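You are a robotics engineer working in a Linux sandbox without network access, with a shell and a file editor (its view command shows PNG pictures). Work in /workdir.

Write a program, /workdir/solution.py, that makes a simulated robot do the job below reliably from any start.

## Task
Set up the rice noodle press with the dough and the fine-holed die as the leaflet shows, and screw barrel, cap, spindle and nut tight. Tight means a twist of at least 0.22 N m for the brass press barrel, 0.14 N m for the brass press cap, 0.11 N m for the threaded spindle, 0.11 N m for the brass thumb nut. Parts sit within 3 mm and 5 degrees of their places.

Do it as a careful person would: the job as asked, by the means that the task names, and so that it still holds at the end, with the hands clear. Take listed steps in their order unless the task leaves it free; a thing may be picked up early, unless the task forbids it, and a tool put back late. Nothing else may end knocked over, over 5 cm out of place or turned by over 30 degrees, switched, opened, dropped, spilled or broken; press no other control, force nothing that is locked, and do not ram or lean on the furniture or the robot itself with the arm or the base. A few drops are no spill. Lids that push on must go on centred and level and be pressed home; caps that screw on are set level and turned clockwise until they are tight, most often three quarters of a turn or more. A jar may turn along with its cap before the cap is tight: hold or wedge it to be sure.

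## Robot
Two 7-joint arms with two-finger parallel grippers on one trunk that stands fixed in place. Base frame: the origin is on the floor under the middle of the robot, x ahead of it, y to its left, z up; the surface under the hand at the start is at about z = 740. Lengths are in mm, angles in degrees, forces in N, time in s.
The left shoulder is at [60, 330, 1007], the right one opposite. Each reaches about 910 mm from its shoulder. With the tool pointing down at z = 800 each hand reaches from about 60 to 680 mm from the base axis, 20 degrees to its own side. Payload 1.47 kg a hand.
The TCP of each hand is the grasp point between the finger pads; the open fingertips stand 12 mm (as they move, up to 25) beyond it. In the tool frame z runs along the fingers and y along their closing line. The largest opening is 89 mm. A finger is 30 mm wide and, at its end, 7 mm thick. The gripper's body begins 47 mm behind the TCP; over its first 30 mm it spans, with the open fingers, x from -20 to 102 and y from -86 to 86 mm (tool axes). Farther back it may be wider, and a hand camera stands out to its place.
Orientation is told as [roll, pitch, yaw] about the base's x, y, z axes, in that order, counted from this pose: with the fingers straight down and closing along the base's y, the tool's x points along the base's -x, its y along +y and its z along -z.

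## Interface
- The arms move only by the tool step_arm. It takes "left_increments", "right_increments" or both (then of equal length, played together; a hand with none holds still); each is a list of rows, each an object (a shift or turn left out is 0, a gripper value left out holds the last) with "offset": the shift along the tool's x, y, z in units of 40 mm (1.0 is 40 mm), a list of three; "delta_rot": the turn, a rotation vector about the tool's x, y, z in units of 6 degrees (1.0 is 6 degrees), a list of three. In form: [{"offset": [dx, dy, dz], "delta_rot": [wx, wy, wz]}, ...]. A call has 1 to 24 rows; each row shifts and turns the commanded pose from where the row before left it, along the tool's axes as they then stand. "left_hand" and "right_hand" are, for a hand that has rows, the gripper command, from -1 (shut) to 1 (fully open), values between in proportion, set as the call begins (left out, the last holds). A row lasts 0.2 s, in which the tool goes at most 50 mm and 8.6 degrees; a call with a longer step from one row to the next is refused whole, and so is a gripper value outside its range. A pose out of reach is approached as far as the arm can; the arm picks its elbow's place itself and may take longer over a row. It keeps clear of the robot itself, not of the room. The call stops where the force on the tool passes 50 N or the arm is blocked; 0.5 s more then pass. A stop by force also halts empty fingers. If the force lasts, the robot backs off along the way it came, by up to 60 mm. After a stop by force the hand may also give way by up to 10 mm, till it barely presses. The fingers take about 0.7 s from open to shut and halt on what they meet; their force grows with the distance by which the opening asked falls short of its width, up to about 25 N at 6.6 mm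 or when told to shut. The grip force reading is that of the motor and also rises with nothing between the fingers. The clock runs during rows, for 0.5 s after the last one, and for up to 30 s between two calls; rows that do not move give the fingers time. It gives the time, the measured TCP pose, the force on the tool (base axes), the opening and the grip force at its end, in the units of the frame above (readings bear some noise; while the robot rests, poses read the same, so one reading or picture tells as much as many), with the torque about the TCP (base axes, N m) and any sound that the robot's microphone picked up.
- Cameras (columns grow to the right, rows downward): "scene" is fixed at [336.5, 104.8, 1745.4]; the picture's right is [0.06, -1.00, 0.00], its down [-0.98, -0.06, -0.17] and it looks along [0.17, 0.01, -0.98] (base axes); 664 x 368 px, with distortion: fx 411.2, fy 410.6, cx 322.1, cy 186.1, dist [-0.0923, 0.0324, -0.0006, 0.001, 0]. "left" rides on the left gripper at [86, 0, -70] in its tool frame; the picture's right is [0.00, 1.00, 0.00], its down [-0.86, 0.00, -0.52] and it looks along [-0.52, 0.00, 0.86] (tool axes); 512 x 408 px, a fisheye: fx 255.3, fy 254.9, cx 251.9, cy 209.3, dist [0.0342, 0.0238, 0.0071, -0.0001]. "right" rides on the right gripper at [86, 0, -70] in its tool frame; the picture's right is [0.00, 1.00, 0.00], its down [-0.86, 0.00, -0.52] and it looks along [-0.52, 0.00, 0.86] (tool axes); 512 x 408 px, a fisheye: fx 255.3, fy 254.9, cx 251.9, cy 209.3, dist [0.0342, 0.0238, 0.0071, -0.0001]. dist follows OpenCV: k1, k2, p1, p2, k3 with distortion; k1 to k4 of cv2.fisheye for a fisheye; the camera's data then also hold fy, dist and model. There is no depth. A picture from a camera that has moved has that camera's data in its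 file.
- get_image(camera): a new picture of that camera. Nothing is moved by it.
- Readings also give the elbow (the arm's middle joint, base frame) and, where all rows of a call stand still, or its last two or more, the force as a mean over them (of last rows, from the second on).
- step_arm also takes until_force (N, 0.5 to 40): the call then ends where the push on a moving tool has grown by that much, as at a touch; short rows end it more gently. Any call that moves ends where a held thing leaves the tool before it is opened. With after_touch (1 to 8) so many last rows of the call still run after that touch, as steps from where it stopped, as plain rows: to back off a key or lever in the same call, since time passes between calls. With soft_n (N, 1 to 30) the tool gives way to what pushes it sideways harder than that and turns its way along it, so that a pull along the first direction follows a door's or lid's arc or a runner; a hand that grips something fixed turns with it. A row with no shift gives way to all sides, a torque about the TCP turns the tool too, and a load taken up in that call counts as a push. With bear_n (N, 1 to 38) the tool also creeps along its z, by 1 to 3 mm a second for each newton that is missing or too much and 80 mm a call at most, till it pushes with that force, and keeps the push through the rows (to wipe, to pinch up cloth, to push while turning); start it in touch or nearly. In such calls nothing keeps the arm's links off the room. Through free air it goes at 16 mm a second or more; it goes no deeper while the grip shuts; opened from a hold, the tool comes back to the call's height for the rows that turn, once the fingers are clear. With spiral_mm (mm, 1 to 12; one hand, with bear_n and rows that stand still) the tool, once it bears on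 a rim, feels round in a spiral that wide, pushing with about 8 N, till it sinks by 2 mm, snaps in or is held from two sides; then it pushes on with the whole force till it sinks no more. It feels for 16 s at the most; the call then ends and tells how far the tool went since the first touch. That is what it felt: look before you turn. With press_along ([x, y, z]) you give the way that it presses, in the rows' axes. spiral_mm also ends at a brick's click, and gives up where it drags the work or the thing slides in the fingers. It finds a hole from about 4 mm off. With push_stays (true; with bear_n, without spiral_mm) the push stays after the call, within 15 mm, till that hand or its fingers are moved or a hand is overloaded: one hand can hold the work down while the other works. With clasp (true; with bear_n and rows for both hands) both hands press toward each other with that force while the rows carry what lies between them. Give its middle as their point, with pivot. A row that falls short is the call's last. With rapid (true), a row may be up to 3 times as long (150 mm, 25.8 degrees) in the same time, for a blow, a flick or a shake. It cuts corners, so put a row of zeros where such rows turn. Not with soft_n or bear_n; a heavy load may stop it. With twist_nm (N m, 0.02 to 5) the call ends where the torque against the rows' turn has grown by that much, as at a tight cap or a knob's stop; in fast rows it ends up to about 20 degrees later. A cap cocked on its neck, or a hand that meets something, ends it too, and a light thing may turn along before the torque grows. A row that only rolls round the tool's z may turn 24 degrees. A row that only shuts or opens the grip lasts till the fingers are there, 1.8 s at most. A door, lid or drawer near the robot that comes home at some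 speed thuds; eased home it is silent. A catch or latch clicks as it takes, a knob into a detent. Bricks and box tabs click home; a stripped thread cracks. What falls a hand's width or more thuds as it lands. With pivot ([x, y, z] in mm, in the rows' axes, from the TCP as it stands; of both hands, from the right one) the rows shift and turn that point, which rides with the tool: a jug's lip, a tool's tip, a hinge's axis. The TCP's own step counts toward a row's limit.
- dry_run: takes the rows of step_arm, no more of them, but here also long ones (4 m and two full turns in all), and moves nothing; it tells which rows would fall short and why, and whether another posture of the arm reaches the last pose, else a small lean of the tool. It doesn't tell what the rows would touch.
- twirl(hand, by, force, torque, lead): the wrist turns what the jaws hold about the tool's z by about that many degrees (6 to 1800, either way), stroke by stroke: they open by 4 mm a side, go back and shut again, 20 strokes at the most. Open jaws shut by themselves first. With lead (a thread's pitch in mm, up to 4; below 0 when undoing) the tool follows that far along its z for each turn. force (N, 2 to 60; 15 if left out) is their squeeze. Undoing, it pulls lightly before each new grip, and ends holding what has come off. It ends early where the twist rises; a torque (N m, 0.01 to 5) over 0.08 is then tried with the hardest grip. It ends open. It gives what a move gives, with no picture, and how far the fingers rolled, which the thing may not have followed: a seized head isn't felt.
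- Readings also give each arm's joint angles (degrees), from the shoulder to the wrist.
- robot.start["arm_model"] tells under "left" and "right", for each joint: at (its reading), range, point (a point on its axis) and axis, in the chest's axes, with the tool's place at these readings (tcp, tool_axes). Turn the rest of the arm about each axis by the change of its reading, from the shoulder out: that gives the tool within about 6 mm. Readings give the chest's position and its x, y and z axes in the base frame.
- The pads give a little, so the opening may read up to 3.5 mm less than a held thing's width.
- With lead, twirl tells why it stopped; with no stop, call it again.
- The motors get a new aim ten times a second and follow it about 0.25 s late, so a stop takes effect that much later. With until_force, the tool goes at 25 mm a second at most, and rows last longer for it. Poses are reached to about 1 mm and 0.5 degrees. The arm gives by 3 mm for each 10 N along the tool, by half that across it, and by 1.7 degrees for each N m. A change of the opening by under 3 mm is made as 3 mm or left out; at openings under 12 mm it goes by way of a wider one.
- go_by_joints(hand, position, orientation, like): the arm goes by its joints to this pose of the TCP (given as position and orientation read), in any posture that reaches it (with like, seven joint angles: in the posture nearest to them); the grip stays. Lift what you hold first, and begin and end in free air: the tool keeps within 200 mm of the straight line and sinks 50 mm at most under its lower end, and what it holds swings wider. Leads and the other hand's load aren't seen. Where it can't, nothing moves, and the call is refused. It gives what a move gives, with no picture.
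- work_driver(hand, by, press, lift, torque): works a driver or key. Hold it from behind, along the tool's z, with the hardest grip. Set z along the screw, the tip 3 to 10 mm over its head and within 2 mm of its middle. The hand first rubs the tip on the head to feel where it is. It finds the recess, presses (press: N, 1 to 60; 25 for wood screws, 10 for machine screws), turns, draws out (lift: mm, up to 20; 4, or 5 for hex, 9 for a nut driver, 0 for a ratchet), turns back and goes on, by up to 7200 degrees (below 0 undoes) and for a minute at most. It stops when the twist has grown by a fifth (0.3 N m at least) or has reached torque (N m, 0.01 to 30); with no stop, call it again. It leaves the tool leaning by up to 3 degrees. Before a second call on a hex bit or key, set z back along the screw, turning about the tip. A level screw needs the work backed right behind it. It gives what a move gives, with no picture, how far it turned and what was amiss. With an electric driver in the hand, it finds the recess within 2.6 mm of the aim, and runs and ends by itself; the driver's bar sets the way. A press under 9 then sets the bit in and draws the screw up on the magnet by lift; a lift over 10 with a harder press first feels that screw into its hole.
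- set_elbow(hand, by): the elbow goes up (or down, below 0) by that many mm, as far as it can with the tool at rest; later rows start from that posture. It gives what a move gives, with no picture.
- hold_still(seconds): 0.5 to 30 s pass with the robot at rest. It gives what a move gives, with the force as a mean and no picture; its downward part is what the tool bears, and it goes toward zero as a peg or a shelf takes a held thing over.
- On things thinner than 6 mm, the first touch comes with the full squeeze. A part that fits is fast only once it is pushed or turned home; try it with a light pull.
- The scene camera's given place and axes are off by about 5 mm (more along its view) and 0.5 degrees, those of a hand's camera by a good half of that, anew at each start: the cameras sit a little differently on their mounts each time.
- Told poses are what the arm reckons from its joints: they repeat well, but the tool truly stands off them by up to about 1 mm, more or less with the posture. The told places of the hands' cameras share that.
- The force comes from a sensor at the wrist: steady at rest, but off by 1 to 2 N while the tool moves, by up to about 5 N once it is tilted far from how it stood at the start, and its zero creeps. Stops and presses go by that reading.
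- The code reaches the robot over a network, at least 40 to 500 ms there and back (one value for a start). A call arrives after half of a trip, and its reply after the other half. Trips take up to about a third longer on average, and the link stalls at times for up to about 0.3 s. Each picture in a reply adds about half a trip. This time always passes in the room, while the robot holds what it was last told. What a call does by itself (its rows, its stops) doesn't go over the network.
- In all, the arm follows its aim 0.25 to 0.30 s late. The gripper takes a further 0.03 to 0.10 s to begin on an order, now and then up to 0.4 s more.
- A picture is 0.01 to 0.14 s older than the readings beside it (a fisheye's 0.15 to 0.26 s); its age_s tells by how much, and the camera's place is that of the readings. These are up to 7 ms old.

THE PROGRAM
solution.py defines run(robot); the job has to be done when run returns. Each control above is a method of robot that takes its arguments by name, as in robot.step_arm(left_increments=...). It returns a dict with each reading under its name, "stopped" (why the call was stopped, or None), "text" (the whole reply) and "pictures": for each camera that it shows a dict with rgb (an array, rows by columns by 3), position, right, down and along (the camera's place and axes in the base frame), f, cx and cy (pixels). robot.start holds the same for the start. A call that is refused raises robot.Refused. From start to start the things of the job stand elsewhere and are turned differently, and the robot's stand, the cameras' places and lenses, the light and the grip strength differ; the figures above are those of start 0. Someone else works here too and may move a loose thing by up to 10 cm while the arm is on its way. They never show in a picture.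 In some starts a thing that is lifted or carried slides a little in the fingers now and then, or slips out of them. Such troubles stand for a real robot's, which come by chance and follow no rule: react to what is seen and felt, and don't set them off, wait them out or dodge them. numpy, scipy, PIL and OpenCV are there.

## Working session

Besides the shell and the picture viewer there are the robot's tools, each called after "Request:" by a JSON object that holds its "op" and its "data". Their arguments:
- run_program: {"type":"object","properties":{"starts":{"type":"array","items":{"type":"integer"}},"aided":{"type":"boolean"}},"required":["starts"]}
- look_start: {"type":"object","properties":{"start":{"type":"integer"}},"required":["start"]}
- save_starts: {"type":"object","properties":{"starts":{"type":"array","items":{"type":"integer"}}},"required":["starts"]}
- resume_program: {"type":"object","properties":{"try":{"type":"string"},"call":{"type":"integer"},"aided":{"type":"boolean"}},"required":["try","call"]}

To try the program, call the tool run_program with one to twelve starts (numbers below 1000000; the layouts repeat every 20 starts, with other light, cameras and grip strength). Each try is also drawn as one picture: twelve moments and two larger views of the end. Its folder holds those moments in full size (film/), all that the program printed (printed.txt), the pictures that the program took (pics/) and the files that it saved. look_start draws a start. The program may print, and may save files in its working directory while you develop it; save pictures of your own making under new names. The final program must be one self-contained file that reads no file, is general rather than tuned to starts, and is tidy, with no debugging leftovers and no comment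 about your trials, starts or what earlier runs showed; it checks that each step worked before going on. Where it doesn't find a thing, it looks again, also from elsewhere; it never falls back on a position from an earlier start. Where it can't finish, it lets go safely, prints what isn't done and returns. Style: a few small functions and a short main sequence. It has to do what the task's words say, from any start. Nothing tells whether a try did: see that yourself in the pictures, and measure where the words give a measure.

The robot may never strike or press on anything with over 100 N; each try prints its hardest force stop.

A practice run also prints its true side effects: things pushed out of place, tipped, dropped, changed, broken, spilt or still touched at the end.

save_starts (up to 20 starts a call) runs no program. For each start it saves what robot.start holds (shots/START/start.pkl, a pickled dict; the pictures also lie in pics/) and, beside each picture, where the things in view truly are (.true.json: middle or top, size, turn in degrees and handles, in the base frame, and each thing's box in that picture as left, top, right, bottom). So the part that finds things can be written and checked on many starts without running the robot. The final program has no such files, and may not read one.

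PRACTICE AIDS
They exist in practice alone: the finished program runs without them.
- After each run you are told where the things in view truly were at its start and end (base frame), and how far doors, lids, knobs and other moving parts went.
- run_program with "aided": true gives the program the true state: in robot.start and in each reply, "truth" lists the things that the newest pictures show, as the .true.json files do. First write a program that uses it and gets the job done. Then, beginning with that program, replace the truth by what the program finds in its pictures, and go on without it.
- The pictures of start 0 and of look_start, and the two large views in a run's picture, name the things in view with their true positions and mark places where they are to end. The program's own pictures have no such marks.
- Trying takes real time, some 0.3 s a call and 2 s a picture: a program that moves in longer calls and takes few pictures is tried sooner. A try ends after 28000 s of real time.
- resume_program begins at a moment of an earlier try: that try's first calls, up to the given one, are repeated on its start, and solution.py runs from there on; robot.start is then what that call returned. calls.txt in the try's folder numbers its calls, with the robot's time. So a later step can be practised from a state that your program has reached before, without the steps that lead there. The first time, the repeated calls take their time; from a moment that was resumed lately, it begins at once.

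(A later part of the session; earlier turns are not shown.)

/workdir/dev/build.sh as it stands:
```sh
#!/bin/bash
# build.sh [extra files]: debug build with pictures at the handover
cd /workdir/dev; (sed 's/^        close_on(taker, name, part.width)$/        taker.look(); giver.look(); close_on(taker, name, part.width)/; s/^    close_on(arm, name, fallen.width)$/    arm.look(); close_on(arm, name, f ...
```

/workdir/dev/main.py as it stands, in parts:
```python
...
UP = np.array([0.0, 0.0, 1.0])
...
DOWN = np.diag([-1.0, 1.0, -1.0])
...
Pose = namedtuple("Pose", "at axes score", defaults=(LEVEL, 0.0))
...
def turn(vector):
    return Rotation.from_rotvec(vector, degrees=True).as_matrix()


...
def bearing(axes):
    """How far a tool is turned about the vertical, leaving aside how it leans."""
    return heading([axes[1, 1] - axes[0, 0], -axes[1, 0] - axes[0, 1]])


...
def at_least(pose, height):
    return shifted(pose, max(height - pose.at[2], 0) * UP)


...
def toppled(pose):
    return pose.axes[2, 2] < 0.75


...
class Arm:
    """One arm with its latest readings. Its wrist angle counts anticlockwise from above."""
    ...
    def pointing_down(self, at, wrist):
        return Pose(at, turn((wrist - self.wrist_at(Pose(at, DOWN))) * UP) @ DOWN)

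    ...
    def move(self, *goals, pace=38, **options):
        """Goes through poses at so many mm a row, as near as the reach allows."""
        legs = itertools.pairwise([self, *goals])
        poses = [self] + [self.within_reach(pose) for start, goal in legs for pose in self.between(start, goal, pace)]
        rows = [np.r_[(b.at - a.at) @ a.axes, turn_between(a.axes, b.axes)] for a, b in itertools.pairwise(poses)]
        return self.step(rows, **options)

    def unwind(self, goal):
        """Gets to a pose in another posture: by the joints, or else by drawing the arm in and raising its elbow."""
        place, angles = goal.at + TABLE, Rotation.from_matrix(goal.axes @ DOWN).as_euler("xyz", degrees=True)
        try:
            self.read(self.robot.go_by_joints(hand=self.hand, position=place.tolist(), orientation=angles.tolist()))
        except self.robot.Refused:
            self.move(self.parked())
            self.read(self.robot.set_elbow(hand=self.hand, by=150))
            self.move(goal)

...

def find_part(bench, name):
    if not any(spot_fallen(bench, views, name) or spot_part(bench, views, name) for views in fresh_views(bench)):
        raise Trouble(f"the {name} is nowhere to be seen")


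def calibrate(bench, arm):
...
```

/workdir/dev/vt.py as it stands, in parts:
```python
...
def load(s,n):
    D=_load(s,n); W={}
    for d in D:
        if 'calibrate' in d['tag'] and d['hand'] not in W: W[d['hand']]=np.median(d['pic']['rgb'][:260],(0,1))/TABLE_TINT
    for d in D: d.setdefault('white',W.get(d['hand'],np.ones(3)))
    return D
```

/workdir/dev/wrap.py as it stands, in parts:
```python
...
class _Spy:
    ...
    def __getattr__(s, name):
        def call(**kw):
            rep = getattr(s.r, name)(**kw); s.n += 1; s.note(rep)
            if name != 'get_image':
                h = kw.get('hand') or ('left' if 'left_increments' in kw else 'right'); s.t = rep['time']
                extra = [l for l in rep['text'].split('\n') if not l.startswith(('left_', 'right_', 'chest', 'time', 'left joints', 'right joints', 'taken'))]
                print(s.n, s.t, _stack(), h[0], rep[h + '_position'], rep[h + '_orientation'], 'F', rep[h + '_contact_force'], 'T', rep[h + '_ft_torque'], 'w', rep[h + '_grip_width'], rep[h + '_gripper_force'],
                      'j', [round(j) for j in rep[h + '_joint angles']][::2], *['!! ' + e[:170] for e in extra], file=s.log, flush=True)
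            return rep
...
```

```bash
cd /workdir && python - <<'E'
import pickle,glob,numpy as np
np.set_printoptions(precision=1,suppress=True,linewidth=200)
F=sorted(glob.glob('shots/*/start.pkl'),key=lambda f:int(f.split('/')[1]))
for f in F[:20]:
    s=pickle.load(open(f,'rb'))
    print(f.split('/')[1],np.array(s['left_joint angles']),np.array(s['left_elbow']),'|',np.array(s['right_joint angles']),np.array(s['right_elbow']))
s=pickle.load(open(F[0],'rb'))
for h in ('left','right'):
    print(h); 
    for k,v in s['arm_model'][h].items(): print(' ',k,np.array(v).tolist())
E
```

```text
0 [  83.9  -41.1  -45.8  118.5  -28.2   92.3 -135.2] [  80.1  497.9 1252. ] | [  47.3  -15.2   -9.2  106.7   -2.4   88.2 -141.5] [  48.2 -356.2 1303. ]
1 [  73.3  -15.6  -47.6  117.1  -12.    74.  -149.8] [  84.1  384.2 1299.1] | [  79.5  -32.8  -48.4  127.   -24.7   77.3 -138.4] [  75.  -464.9 1272.2]
2 [  52.1  -30.6  -17.2  119.3   -8.7   90.1 -142.8] [   7.   422.9 1285.1] | [  60.   -21.1  -20.8  110.1   -7.4   89.8 -139.4] [  46.1 -391.  1298.1]
3 [  35.4  -25.5  -15.1  118.1   -6.4   86.6 -157.9] [   2.  388. 1293.] | [  85.8  -22.   -50.6  113.3  -17.    81.3 -140. ] [  95.1 -412.1 1291.2]
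4 [  82.7  -41.5  -46.7  122.4  -28.9   89.  -135.1] [  76.2  500.8 1249.9] | [  56.3  -18.2  -17.4  109.7   -5.2   87.7 -140. ] [  48.9 -375.1 1301. ]
5 [  37.7  -14.2   -0.3  116.4   -0.1   77.8 -142.5] [  44.2  343.  1304.1] | [  78.6  -35.   -43.1  115.4  -23.1   91.5 -139.6] [  67.8 -471.  1268.9]
6 [  70.6  -21.6  -49.6  116.4  -16.7   78.4 -153.3] [  72.1  415.  1291.8] | [  81.5  -29.7  -46.8  116.9  -21.2   84.7 -139.2] [  81. -448. 1279.]
7 [  85.1  -39.1  -45.9  114.9  -27.    94.1 -135.7] [  84.2  489.  1256.9] | [  37.1   -7.3   -7.9  113.2   -1.1   74.  -150.4] [  76.  -327.1 1304. ]
8 [  66.4  -18.1  -37.1  120.2  -11.3   74.6 -146.4] [  67.9  389.9 1299. ] | [  60.1  -11.4  -30.1  113.8   -5.8   76.1 -148. ] [  75.9 -354.9 1303.2]
9 [  38.   -18.9  -14.3  115.5   -4.6   82.8 -155. ] [  31.   369.1 1300.9] | [  85.4  -23.6  -50.7  116.   -18.4   80.  -139.6] [  94.  -420.  1289.1]
10 [  60.7  -24.1  -21.9  115.5   -8.8   87.  -139. ] [  40.   404.9 1294.1] | [  74.4  -41.8  -43.2  127.3  -27.3   86.3 -138.7] [  49.9 -500.  1251. ]
11 [  85.   -37.4  -46.8  116.   -26.3   91.5 -135.9] [  84.8  482.  1262.1] | [  42.8  -12.8   -4.6  104.8   -1.1   88.1 -141.6] [  53.2 -343.  1303.9]
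12 [  39.4  -18.1   -3.8  116.9   -1.2   81.2 -143.9] [  30.1  358.8 1301.8] | [  79.2  -34.1  -46.2  122.6  -24.    83.2 -138.5] [  71.9 -469.1 1270. ]
13 [  61.2  -25.1  -22.7  118.5   -9.4   84.9 -138.6] [  39.1  410.2 1292.9] | [  63.2  -24.2  -23.5  111.5   -9.4   90.8 -138.6] [  44.1 -408.  1294.1]
14 [  60.9  -27.3  -22.7  118.7  -10.2   86.8 -138.9] [  33.   419.9 1289.9] | [  77.3  -37.7  -42.2  117.3  -24.3   92.4 -139.4] [  62.2 -482.9 1262.9]
15 [  61.1  -23.9  -22.4  118.1   -8.9   84.2 -138.6] [  42.   405.1 1295. ] | [  83.2  -26.7  -48.   114.8  -19.7   84.1 -139.5] [  87.1 -434.  1284.9]
16 [  38.4  -20.   -15.8  125.1   -5.5   74.3 -155. ] [  27.9  374.1 1300. ] | [  63.7  -30.7  -25.   119.6  -12.5   88.7 -137.7] [  32.1 -437.  1283. ]
17 [  37.   -24.   -16.2  125.3   -6.8   78.  -156.6] [  10.   385.9 1294.9] | [  58.1  -24.   -20.2  116.7   -8.2   85.9 -139.8] [  35.9 -402.  1295.1]
18 [  61.2  -25.1  -22.6  118.    -9.4   85.5 -138.7] [  39.   410.  1293.1] | [  58.2  -22.2  -19.7  114.2   -7.3   86.9 -139.8] [  41.2 -395.1 1297. ]
19 [  38.   -21.4  -15.9  124.6   -5.9   76.  -155.4] [  22.   378.2 1297.9] | [  83.1  -20.8  -50.4  119.5  -16.5   74.8 -140.9] [  92.1 -407.  1293. ]
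left
  at [83.86, -41.08, -45.82, 118.54, -28.24, 92.33, -135.19]
  range [[-175.0, 175.0], [-116.0, 118.0], [-175.0, 175.0], [-3.0, 181.0], [-175.0, 175.0], [-95.0, 178.0], [-175.0, 175.0]]
  point [[60.0, 330.0, 0.0], [60.0, 330.0, 0.0], [39.4, 521.4, 220.8], [79.8, 498.1, 244.9], [346.4, 285.0, 327.6], [346.4, 285.0, 327.6], [400.6, 231.5, 230.7]]
  axis [[0.0, 0.0, -1.0], [0.9943, 0.1069, 0.0], [0.0703, -0.6534, -0.7537], [0.6352, 0.6119, -0.4713], [-0.7093, 0.7037, -0.0422], [0.7043, 0.7099, 0.0017], [-0.0023, -0.0001, 1.0]]
  slides [False, False, False, False, False, False, False]
  tcp [400.9, 231.5, 80.9]
  tool_axes [[-1.0, -0.0007, -0.0023], [-0.0007, 1.0, 0.0001], [0.0023, 0.0001, -1.0]]
right
  at [47.33, -15.25, -9.2, 106.74, -2.42, 88.15, -141.47]
  range [[-175.0, 175.0], [-116.0, 118.0], [-175.0, 175.0], [-3.0, 181.0], [-175.0, 175.0], [-95.0, 178.0], [-175.0, 175.0]]
  point [[60.0, -330.0, 0.0], [60.0, -330.0, 0.0], [7.8, -386.6, 282.7], [47.8, -355.6, 296.3], [319.5, -143.5, 363.7], [319.5, -143.5, 363.7], [379.2, -96.0, 266.9]]
  axis [[0.0, 0.0, 1.0], [-0.7352, 0.6778, 0.0], [-0.1782, -0.1933, 0.9648], [-0.6213, 0.7825, 0.042], [0.782, 0.6225, -0.0294], [-0.6228, 0.7824, -0.0002], [0.0024, 0.0016, -1.0]]
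  slides [False, False, False, False, False, False, False]
  tcp [379.6, -95.7, 117.1]
  tool_axes [[-1.0, 0.0002, -0.0024], [0.0002, 1.0, 0.0016], [0.0024, 0.0016, -1.0]]
```

```bash
cd /workdir && cat > tmp/j5.py <<'E'
import re,glob,sys,numpy as np
for f in sorted(sum((glob.glob(f'runs/{r}_start*/log.txt') for r in sys.argv[1:]),[])):
    R=[]
    for l in open(f):
        m=re.match(r'(\d+) ([\d.]+) (\S+) ([lr]) \[([^\]]*)\].* j \[([^\]]*)\]',l)
        if m:
            j=[int(x) for x in m[6].split(',')]
            if len(j)==7: j=j[::2]
            R.append((int(m[1]),m[3],m[4],[round(float(x)) for x in m[5].split(',')],j))
    low=[r for r in R if r[3][2]<860]
    if not low: continue
    w=max(R,key=lambda r:abs(r[4][2])); v=max(low,key=lambda r:abs(r[4][2]))
    print(f[5:-8],'max',w[0],w[2],w[3],w[4],'| low',v[1].split(':')[0],v[2],v[3],v[4],'frac>30 %.2f'%np.mean([abs(r[4][2])>30 for r in low]))
E
python tmp/j5.py 014 016 020 024 028
```

```text
014_start1 max 309 l [696, 55, 924] [2, 74, -64, -72] | low  r [666, -63, 781] [-7, 54, -51, -118] frac>30 0.12
014_start11 max 289 l [381, 7, 947] [-27, 54, 78, 69] | low  r [624, -16, 782] [-124, 141, 36, -50] frac>30 0.14
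014_start13 max 210 r [602, -149, 990] [-34, 100, -67, -150] | low  r [613, -233, 781] [-42, 65, -59, -30] frac>30 0.48
014_start15 max 327 r [381, -71, 1010] [-76, 55, 97, 155] | low  r [478, -95, 766] [-83, 106, 69, -91] frac>30 0.28
014_start16 max 361 r [380, -70, 1125] [-79, 44, 90, 164] | low  l [624, 194, 812] [-42, 86, -77, -98] frac>30 0.75
014_start18 max 344 r [381, -71, 1010] [-80, 54, 101, 157] | low  r [532, -78, 764] [-12, 43, -38, -7] frac>30 0.30
014_start19 max 55 l [542, 19, 864] [-23, 84, -65, -117] | low  l [666, 140, 813] [-25, 72, -65, -102] frac>30 0.47
014_start2 max 301 l [380, 70, 1126] [-43, 39, 70, 80] | low  r [640, -130, 781] [-27, 72, -69, -127] frac>30 0.62
014_start3 max 303 r [381, -71, 1125] [-86, 43, 95, 164] | low  r [421, -222, 766] [-83, 105, 55, 29] frac>30 0.30
014_start5 max 300 l [380, 7, 947] [-30, 55, -136, -102] | low  r [377, -289, 790] [-67, 82, 50, 111] frac>30 0.54
014_start7 max 121 r [629, -142, 782] [-111, 99, 77, 131] | low  r [629, -142, 782] [-111, 99, 77, 131] frac>30 0.52
014_start8 max 315 l [380, 70, 1126] [-14, 23, 58, 86] | low  r [642, -117, 782] [-11, 42, -38, -18] frac>30 0.21
016_start20 max 303 l [599, 150, 988] [-32, 108, -74, -141] | low cap l [562, -48, 764] [-6, 67, -66, -7] frac>30 0.36
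016_start21 max 218 r [664, -63, 782] [5, 29, -27, -127] | low piston r [664, -63, 782] [5, 29, -27, -127] frac>30 0.00
016_start22 max 105 l [584, 23, 900] [-14, 65, -45, -133] | low die l [583, 24, 859] [-3, 44, -31, -2] frac>30 0.08
016_start23 max 214 l [771, 304, 867] [-163, 110, 66, 120] | low dough l [562, 192, 807] [-105, 111, 55, 10] frac>30 0.69
016_start24 max 227 r [507, 39, 931] [-7, 62, -35, -134] | low piston r [623, -153, 782] [-11, 34, -29, -40] frac>30 0.00
016_start25 max 236 r [542, -233, 764] [-101, 101, 76, 71] | low cap r [542, -233, 764] [-101, 101, 76, 71] frac>30 0.73
016_start26 max 172 r [668, -108, 782] [-4, 35, -32, 97] | low piston r [668, -108, 782] [-4, 35, -32, 97] frac>30 0.15
016_start27 max 190 r [628, -143, 782] [-110, 96, 80, 130] | low piston r [628, -143, 782] [-110, 96, 80, 130] frac>30 0.66
016_start28 max 112 l [550, 30, 901] [-18, 65, -40, -132] | low die l [550, 30, 859] [-8, 48, -31, -50] frac>30 0.04
016_start29 max 410 r [640, -19, 962] [175, -90, -72, -148] | low dough l [468, 190, 807] [-84, 100, 54, -19] frac>30 0.35
016_start30 max 148 l [634, -26, 893] [-116, 98, 71, 149] | low dough l [612, 130, 806] [-110, 111, 60, -44] frac>30 0.46
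016_start31 max 214 r [500, 85, 942] [-3, 75, -50, -134] | low piston r [622, -14, 782] [0, 44, -41, -10] frac>30 0.24
020_start10 max 801 l [606, 148, 861] [144, -78, -87, -121] | low dough l [349, 389, 853] [71, -70, -74, -116] frac>30 0.38
020_start12 max 122 l [567, 10, 894] [-97, 92, 68, 136] | low barrel l [579, 144, 812] [-103, 107, 61, 28] frac>30 0.45
020_start32 max 106 l [569, 10, 900] [-14, 67, -46, -133] | low die l [568, 9, 857] [-5, 50, -35, -28] frac>30 0.11
020_start33 max 364 l [626, 181, 771] [-112, 103, 74, 127] | low nut l [626, 181, 771] [-112, 103, 74, 127] frac>30 0.53
020_start34 max 112 l [623, 29, 905] [-4, 50, -36, -134] | low die l [623, 28, 857] [6, 32, -24, -102] frac>30 0.00
020_start35 max 413 l [381, -1, 992] [3, 24, 81, 64] | low dough l [548, 132, 850] [-20, 46, -24, -95] frac>30 0.00
020_start36 max 55 l [446, 62, 865] [-40, 94, -66, -117] | low die l [342, 71, 784] [-43, 84, -66, -92] frac>30 0.27
020_start37 max 490 l [380, 225, 771] [-76, 90, -83, -48] | low nut l [380, 225, 771] [-76, 90, -83, -48] frac>30 0.64
020_start38 max 319 r [316, -170, 766] [-47, 89, 89, 110] | low crank r [316, -170, 766] [-47, 89, 89, 110] frac>30 0.57
020_start39 max 93 l [667, 141, 812] [-15, 48, -41, -111] | low barrel l [667, 141, 812] [-15, 48, -41, -111] frac>30 0.06
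020_start4 max 214 r [507, 38, 931] [-11, 71, -43, -134] | low piston r [623, -154, 782] [-17, 42, -36, -35] frac>30 0.12
020_start6 max 10 l [608, 31, 866] [68, -59, 45, 116] | low barrel l [690, 193, 812] [19, -10, 9, 37] frac>30 0.00
024_start40 max 147 l [339, 224, 766] [-88, 90, -97, -103] | low die l [339, 224, 766] [-88, 90, -97, -103] frac>30 0.45
024_start41 max 780 r [381, 0, 1075] [-60, 54, 96, 77] | low spindle r [389, 0, 841] [-63, 78, 84, 84] frac>30 0.55
024_start42 max 634 r [380, 1, 994] [9, 17, 85, 60] | low dough l [474, 178, 806] [-85, 102, 54, -2] frac>30 0.31
024_start43 max 396 l [380, 0, 974] [-59, 65, 95, 74] | low dough l [413, 206, 773] [-80, 88, 78, 122] frac>30 0.52
024_start44 max 208 l [598, 76, 851] [-27, 82, -67, -134] | low barrel l [598, 76, 851] [-27, 82, -67, -134] frac>30 0.17
024_start45 max 1102 r [380, 1, 1106] [-65, 51, 92, 82] | low piston l [543, 185, 841] [-47, 106, -90, -137] frac>30 0.70
024_start46 max 477 l [380, 0, 1023] [-28, 43, 106, 39] | low crank r [402, -94, 766] [-64, 87, 92, 30] frac>30 0.58
024_start47 max 643 l [377, 181, 845] [115, -75, -77, -92] | low die l [377, 181, 845] [115, -75, -77, -92] frac>30 0.32
024_start48 max 414 r [380, 0, 1008] [-15, 39, 80, 69] | low barrel l [672, 118, 812] [-19, 64, -58, -134] frac>30 0.41
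024_start49 max 160 r [381, -30, 956] [-48, 64, 82, -20] | low barrel r [570, 152, 812] [-110, 101, 76, 102] frac>30 0.67
024_start51 max 191 l [380, -1, 951] [-44, 66, 91, 62] | low barrel l [612, 220, 778] [-113, 111, 77, 93] frac>30 0.48
024_start55 max 363 r [606, -130, 980] [175, -90, -84, -33] | low piston r [700, -183, 779] [151, -110, -80, -102] frac>30 0.25
028_start42 max 382 l [585, 79, 896] [-100, 92, 66, 133] | low cap r [528, -135, 764] [141, -109, -66, -56] frac>30 0.26
028_start43 max 748 l [381, 45, 990] [-72, 78, 104, -56] | low barrel l [690, 7, 812] [-129, 97, 80, 152] frac>30 0.46
028_start50 max 1375 r [803, -231, 792] [-17, 96, -103, -136] | low crank r [803, -231, 792] [-17, 96, -103, -136] frac>30 0.36
028_start53 max 259 l [380, -1, 990] [9, 7, 104, 32] | low spindle r [431, -115, 771] [-75, 100, 96, 65] frac>30 0.64
028_start62 max 440 l [380, -1, 991] [-32, 48, 105, 32] | low nut r [283, -52, 771] [-38, 94, 75, 0] frac>30 0.54
028_start64 max 433 l [601, 151, 989] [-33, 104, -71, -167] | low spindle l [363, -60, 773] [-9, 67, -58, -56] frac>30 0.39
028_start65 max 930 l [382, 56, 1148] [-53, 44, 104, -24] | low nut r [411, -56, 846] [-67, 78, 81, 82] frac>30 0.43
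028_start66 max 137 l [524, 76, 766] [-81, 97, 93, 129] | low die l [524, 76, 766] [-81, 97, 93, 129] frac>30 0.47
028_start67 max 500 l [379, -1, 990] [-118, 135, 103, 32] | low spindle r [316, -142, 827] [-46, 77, 77, 87] frac>30 0.59
028_start68 max 320 r [379, 1, 989] [-12, 29, 105, 32] | low spindle l [515, 276, 852] [116, -73, -87, -100] frac>30 0.52
```

```bash
cd /workdir && (cat dev/main.py; cat <<'E'


def run(robot):
    np.set_printoptions(precision=1, suppress=True, linewidth=200)
    read = Arm.read
    def _read(self, reply):
        read(self, reply)
        h = self.hand
        print(reply['time'], self.at, 'elbow', reply[h + '_elbow'], 'j', np.round(reply[h + '_joint angles']), reply['stopped'],
              [l for l in reply['text'].split('\n') if not l.startswith(('left', 'right', 'chest', 'time', 'hardest', 'stops'))])
    Arm.read = _read
    arm = Arm(robot, 'left')
    low = Pose(np.array([683, 96, 33.]), turn(bearing(arm.axes) * UP) @ DOWN)
    arm.move(at_least(low, 100), at_least(low, 345))
    print('raise'); arm.read(robot.set_elbow(hand='left', by=300))
    print('again'); arm.read(robot.set_elbow(hand='left', by=300))
    print('down'); arm.move(at_least(low, 200), pace=15, until_force=8); arm.move(at_least(low, 100), pace=15, until_force=8)
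    arm.move(at_least(low, 345))
    for w in (100, 140, -150):
        print('wrist', w); arm.move(arm.pointing_down(at_least(low, 345).at, 0)); arm.read(robot.set_elbow(hand='left', by=300))
        goal = arm.pointing_down(low.at, w)
        arm.move(at_least(goal, 345)); arm.read(robot.set_elbow(hand='left', by=300))
        arm.move(at_least(goal, 345), at_least(goal, 150), pace=15, until_force=8)
        arm.move(at_least(goal, 345))
E
) > solution.py
```

```text
(no output)
```

Request:
{"op": "resume_program", "data": {"try": "029_start121", "call": 356}}

```text
start 121: the program ran to its end; ended at 639 s after 24 calls; force stops 0; side effects: none; picture: runs/031_start121/film.png
truly, at the start (base frame, mm): three-legged press stand middle [530.0, 16.0, 787.0], turned -90.0 degrees; fine-holed die middle [327.0, 115.0, 763.0], turned 95.0 degrees; rice dough roll middle [474.0, 167.0, 771.0], turned 112.0 degrees; steel piston middle [665.0, -63.0, 755.0], turned 158.0 degrees; press crank middle [447.0, -124.0, 765.0], turned 89.0 degrees; brass press barrel middle [609.0, 198.0, 785.0], turned 23.0 degrees; brass press cap middle [544.0, -125.0, 757.0], turned 15.0 degrees; threaded spindle middle [340.0, -45.0, 796.0], turned 95.0 degrees; brass thumb nut middle [683.0, 96.0, 747.0], turned 32.0 degrees; tiffin fork middle [406.0, 318.0, 811.0], turned -90.0 degrees; tiffin spoon middle [342.0, 318.0, 811.0], turned -90.0 degrees; star die middle [321.0, 197.0, 763.0], turned 95.0 degrees; small steel saucer middle [474.0, 167.0, 745.0], turned 112.0 degrees; wooden cutlery block middle [374.0, 320.0, 758.0], turned -90.0 degrees; wide-holed die middle [334.0, 33.0, 763.0], turned 95.0 degrees; wooden die board middle [330.0,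 79.0, 758.0], turned -85.0 degrees
truly, at the end (base frame, mm): three-legged press stand middle [530.0, 15.0, 787.0], turned -91.0 degrees; press crank middle [501.0, 45.0, 1005.0], turned 130.0 degrees; brass press barrel middle [526.0, 15.0, 868.0], turned 119.0 degrees; brass press cap middle [526.0, 15.0, 918.0], turned -98.0 degrees; threaded spindle middle [526.0, 15.0, 957.0], turned -140.0 degrees; brass thumb nut middle [683.0, 96.0, 747.0], turned 32.0 degrees; leaflet middle [826.0, 70.0, 873.0], turned -89.0 degrees; folded blue t-shirt middle [389.0, -387.0, 771.0], turned -89.0 degrees; folded blue t-shirt middle [399.0, -383.0, 750.0], turned -91.0 degrees; small steel saucer middle [474.0, 167.0, 745.0], turned 112.0 degrees; blue t-shirt middle [634.0, -358.0, 768.0], its own corners (two of the hem, then the upper outer ends) [[571.0, -340.0, 742.0], [600.0, -427.0, 742.0], [630.0, -454.0, 741.0], [590.0, -276.0, 741.0]], the middle of its top edge [734.0, -379.0, 742.0], 20% lying open; tiffin carrier lid middle [524.0, 310.0, 754.0], turned 90.0 degrees
62.2] j [-142.  -56.  103.   30.   61.  114.  157.] None []
again
561.0 [652.7 107.7 345.1] elbow [288.0, 216.8, 1162.2] j [-142.  -56.  103.   30.   61.  114.  157.] None []
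down
567.5 [682.5  96.2 199.7] elbow [267.0, 149.0, 1120.8] j [-128.  -65.  102.   56.   63.   95.  148.] None []
572.2 [683.5  95.8 100.8] elbow [258.0, 123.0, 1087.9] j [-123.  -72.  104.   66.   68.   85.  144.] None []
574.3 [652.1 106.5 344.8] elbow [282.2, 208.9, 1163.9] j [-140.  -56.  101.   33.   62.  113.  156.] None []
wrist 100
578.7 [651.7 106.9 345.2] elbow [283.0, 213.0, 1165.9] j [-141.  -54.  109.   32.   55.  111.    1.] None []
580.2 [651.6 107.9 344.9] elbow [277.1, 226.9, 1183.0] j [-147.  -45.  146.   35.   24.  104.    8.] None []
583.2 [652.1 107.5 345. ] elbow [276.9, 218.1, 1176.9] j [-143.  -48.  130.   35.   37.  106.   97.] None []
584.4 [652.  107.1 344.7] elbow [277.0, 226.1, 1182.0] j [-147.  -46.  145.   35.   25.  104.  100.] None []
593.8 [683.1  96.7 150. ] elbow [268.0, 190.1, 1167.9] j [-139.  -49.  145.   65.   27.   74.   95.] None []
595.8 [651.9 107.4 345.1] elbow [276.8, 225.0, 1182.2] j [-147.  -46.  144.   35.   26.  104.  100.] None []
wrist 140
599.1 [652.2 106.9 346. ] elbow [279.0, 228.9, 1181.9] j [-149.  -45.  148.   34.   22.  104.    1.] None []
600.4 [652.1 107.3 345.8] elbow [280.0, 238.0, 1186.0] j [-154.  -43.  166.   35.   10.  102.    5.] None []
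604.2 [652.3 107.6 344.6] elbow [278.3, 218.1, 1176.2] j [-143.  -49.  129.   34.   38.  106.  132.] None []
605.4 [652.2 107.7 344.6] elbow [278.1, 228.0, 1182.8] j [-148.  -45.  149.   35.   22.  103.  136.] None []
614.8 [682.5  96.1 150.4] elbow [267.9, 190.0, 1168.0] j [-139.  -49.  145.   65.   26.   74.  131.] None []
616.7 [652.3 107.6 343.9] elbow [277.0, 225.0, 1182.0] j [-146.  -46.  143.   35.   26.  104.  135.] None []
wrist -150
620.6 [652.2 107.3 346. ] elbow [278.1, 229.0, 1183.1] j [-149.  -45.  149.   35.   22.  103.    2.] None []
621.9 [652.1 107.1 346. ] elbow [279.0, 240.1, 1186.9] j [-155.  -43.  167.   36.    9.  102.    6.] None []
626.4 [651.9 108.  344.2] elbow [273.0, 226.1, 1187.0] j [-147.  -44.  147.   38.   23.  102. -155.] None []
627.7 [652.3 107.8 344.4] elbow [277.0, 245.1, 1191.9] j [-158.  -42.  175.   38.    3.  100. -148.] None []
637.1 [682.7  96.9 150.4] elbow [269.1, 195.9, 1171.1] j [-141.  -48.  148.   66.   24.   73. -158.] None []
639.0 [652.3 106.9 344.5] elbow [276.9, 226.1, 1182.0] j [-147.  -45.  145.   35.   25.  104. -155.] None []
```

```bash
cd /workdir && cp dev/main_029.py solution.py && cat runs/031_start121/printed.txt | cut -c1-330
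```

```text
554.9 [689.3 100.1  65.1] elbow [258.9, 118.9, 1074.9] j [-123.  -74.  107.   68.   68.   80.  143.] stopped in row 6 (left hand): the arm was blocked (forearm on something outside); the commanded pose is now the measured one ['the left forearm leant on something, up to 58 N', 'stopped in row 6 (left hand): the arm was blocked (
557.5 [652.7 107.6 345.3] elbow [288.0, 216.8, 1162.2] j [-142.  -56.  103.   30.   61.  114.  157.] None []
raise
559.2 [652.7 107.7 345.1] elbow [288.0, 216.8, 1162.2] j [-142.  -56.  103.   30.   61.  114.  157.] None []
again
561.0 [652.7 107.7 345.1] elbow [288.0, 216.8, 1162.2] j [-142.  -56.  103.   30.   61.  114.  157.] None []
down
567.5 [682.5  96.2 199.7] elbow [267.0, 149.0, 1120.8] j [-128.  -65.  102.   56.   63.   95.  148.] None []
572.2 [683.5  95.8 100.8] elbow [258.0, 123.0, 1087.9] j [-123.  -72.  104.   66.   68.   85.  144.] None []
574.3 [652.1 106.5 344.8] elbow [282.2, 208.9, 1163.9] j [-140.  -56.  101.   33.   62.  113.  156.] None []
wrist 100
578.7 [651.7 106.9 345.2] elbow [283.0, 213.0, 1165.9] j [-141.  -54.  109.   32.   55.  111.    1.] None []
580.2 [651.6 107.9 344.9] elbow [277.1, 226.9, 1183.0] j [-147.  -45.  146.   35.   24.  104.    8.] None []
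583.2 [652.1 107.5 345. ] elbow [276.9, 218.1, 1176.9] j [-143.  -48.  130.   35.   37.  106.   97.] None []
584.4 [652.  107.1 344.7] elbow [277.0, 226.1, 1182.0] j [-147.  -46.  145.   35.   25.  104.  100.] None []
593.8 [683.1  96.7 150. ] elbow [268.0, 190.1, 1167.9] j [-139.  -49.  145.   65.   27.   74.   95.] None []
595.8 [651.9 107.4 345.1] elbow [276.8, 225.0, 1182.2] j [-147.  -46.  144.   35.   26.  104.  100.] None []
wrist 140
599.1 [652.2 106.9 346. ] elbow [279.0, 228.9, 1181.9] j [-149.  -45.  148.   34.   22.  104.    1.] None []
600.4 [652.1 107.3 345.8] elbow [280.0, 238.0, 1186.0] j [-154.  -43.  166.   35.   10.  102.    5.] None []
604.2 [652.3 107.6 344.6] elbow [278.3, 218.1, 1176.2] j [-143.  -49.  129.   34.   38.  106.  132.] None []
605.4 [652.2 107.7 344.6] elbow [278.1, 228.0, 1182.8] j [-148.  -45.  149.   35.   22.  103.  136.] None []
614.8 [682.5  96.1 150.4] elbow [267.9, 190.0, 1168.0] j [-139.  -49.  145.   65.   26.   74.  131.] None []
616.7 [652.3 107.6 343.9] elbow [277.0, 225.0, 1182.0] j [-146.  -46.  143.   35.   26.  104.  135.] None []
wrist -150
620.6 [652.2 107.3 346. ] elbow [278.1, 229.0, 1183.1] j [-149.  -45.  149.   35.   22.  103.    2.] None []
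621.9 [652.1 107.1 346. ] elbow [279.0, 240.1, 1186.9] j [-155.  -43.  167.   36.    9.  102.    6.] None []
626.4 [651.9 108.  344.2] elbow [273.0, 226.1, 1187.0] j [-147.  -44.  147.   38.   23.  102. -155.] None []
627.7 [652.3 107.8 344.4] elbow [277.0, 245.1, 1191.9] j [-158.  -42.  175.   38.    3.  100. -148.] None []
637.1 [682.7  96.9 150.4] elbow [269.1, 195.9, 1171.1] j [-141.  -48.  148.   66.   24.   73. -158.] None []
639.0 [652.3 106.9 344.5] elbow [276.9, 226.1, 1182.0] j [-147.  -45.  145.   35.   25.  104. -155.] None []
```

```bash
cd /workdir && python - <<'E'
p='dev/main.py'; s=open(p).read()
def rep(a,b):
    global s
    assert s.count(a)==1,a
    s=s.replace(a,b)
rep('''    def unwind(self, goal):
''','''    def raise_elbow(self):
        """Lifts the forearm clear of the work, as the elbow sinks inward when the wrist turns far."""
        with suppress(self.robot.Refused):
            self.read(self.robot.set_elbow(hand=self.hand, by=300))

    def unwind(self, goal):
''')
rep('''            self.read(self.robot.set_elbow(hand=self.hand, by=150))
''','''            self.raise_elbow()
''')
rep('''        find_part(bench, name)
    if toppled(bench.places[name]):
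''','''        find_part(bench, name)
    for arm in bench.arms:
        arm.raise_elbow()
    if toppled(bench.places[name]):
''')
open(p,'w').write(s)
p='dev/wrap.py'; s=open(p).read()
rep("""                      'j', [round""","""                      'E', rep[h + '_elbow'], 'j', [round""")
open(p,'w').write(s)
E
dev/build.sh; python -c "import ast;ast.parse(open('solution.py').read())"
```

```text
(no output)
```

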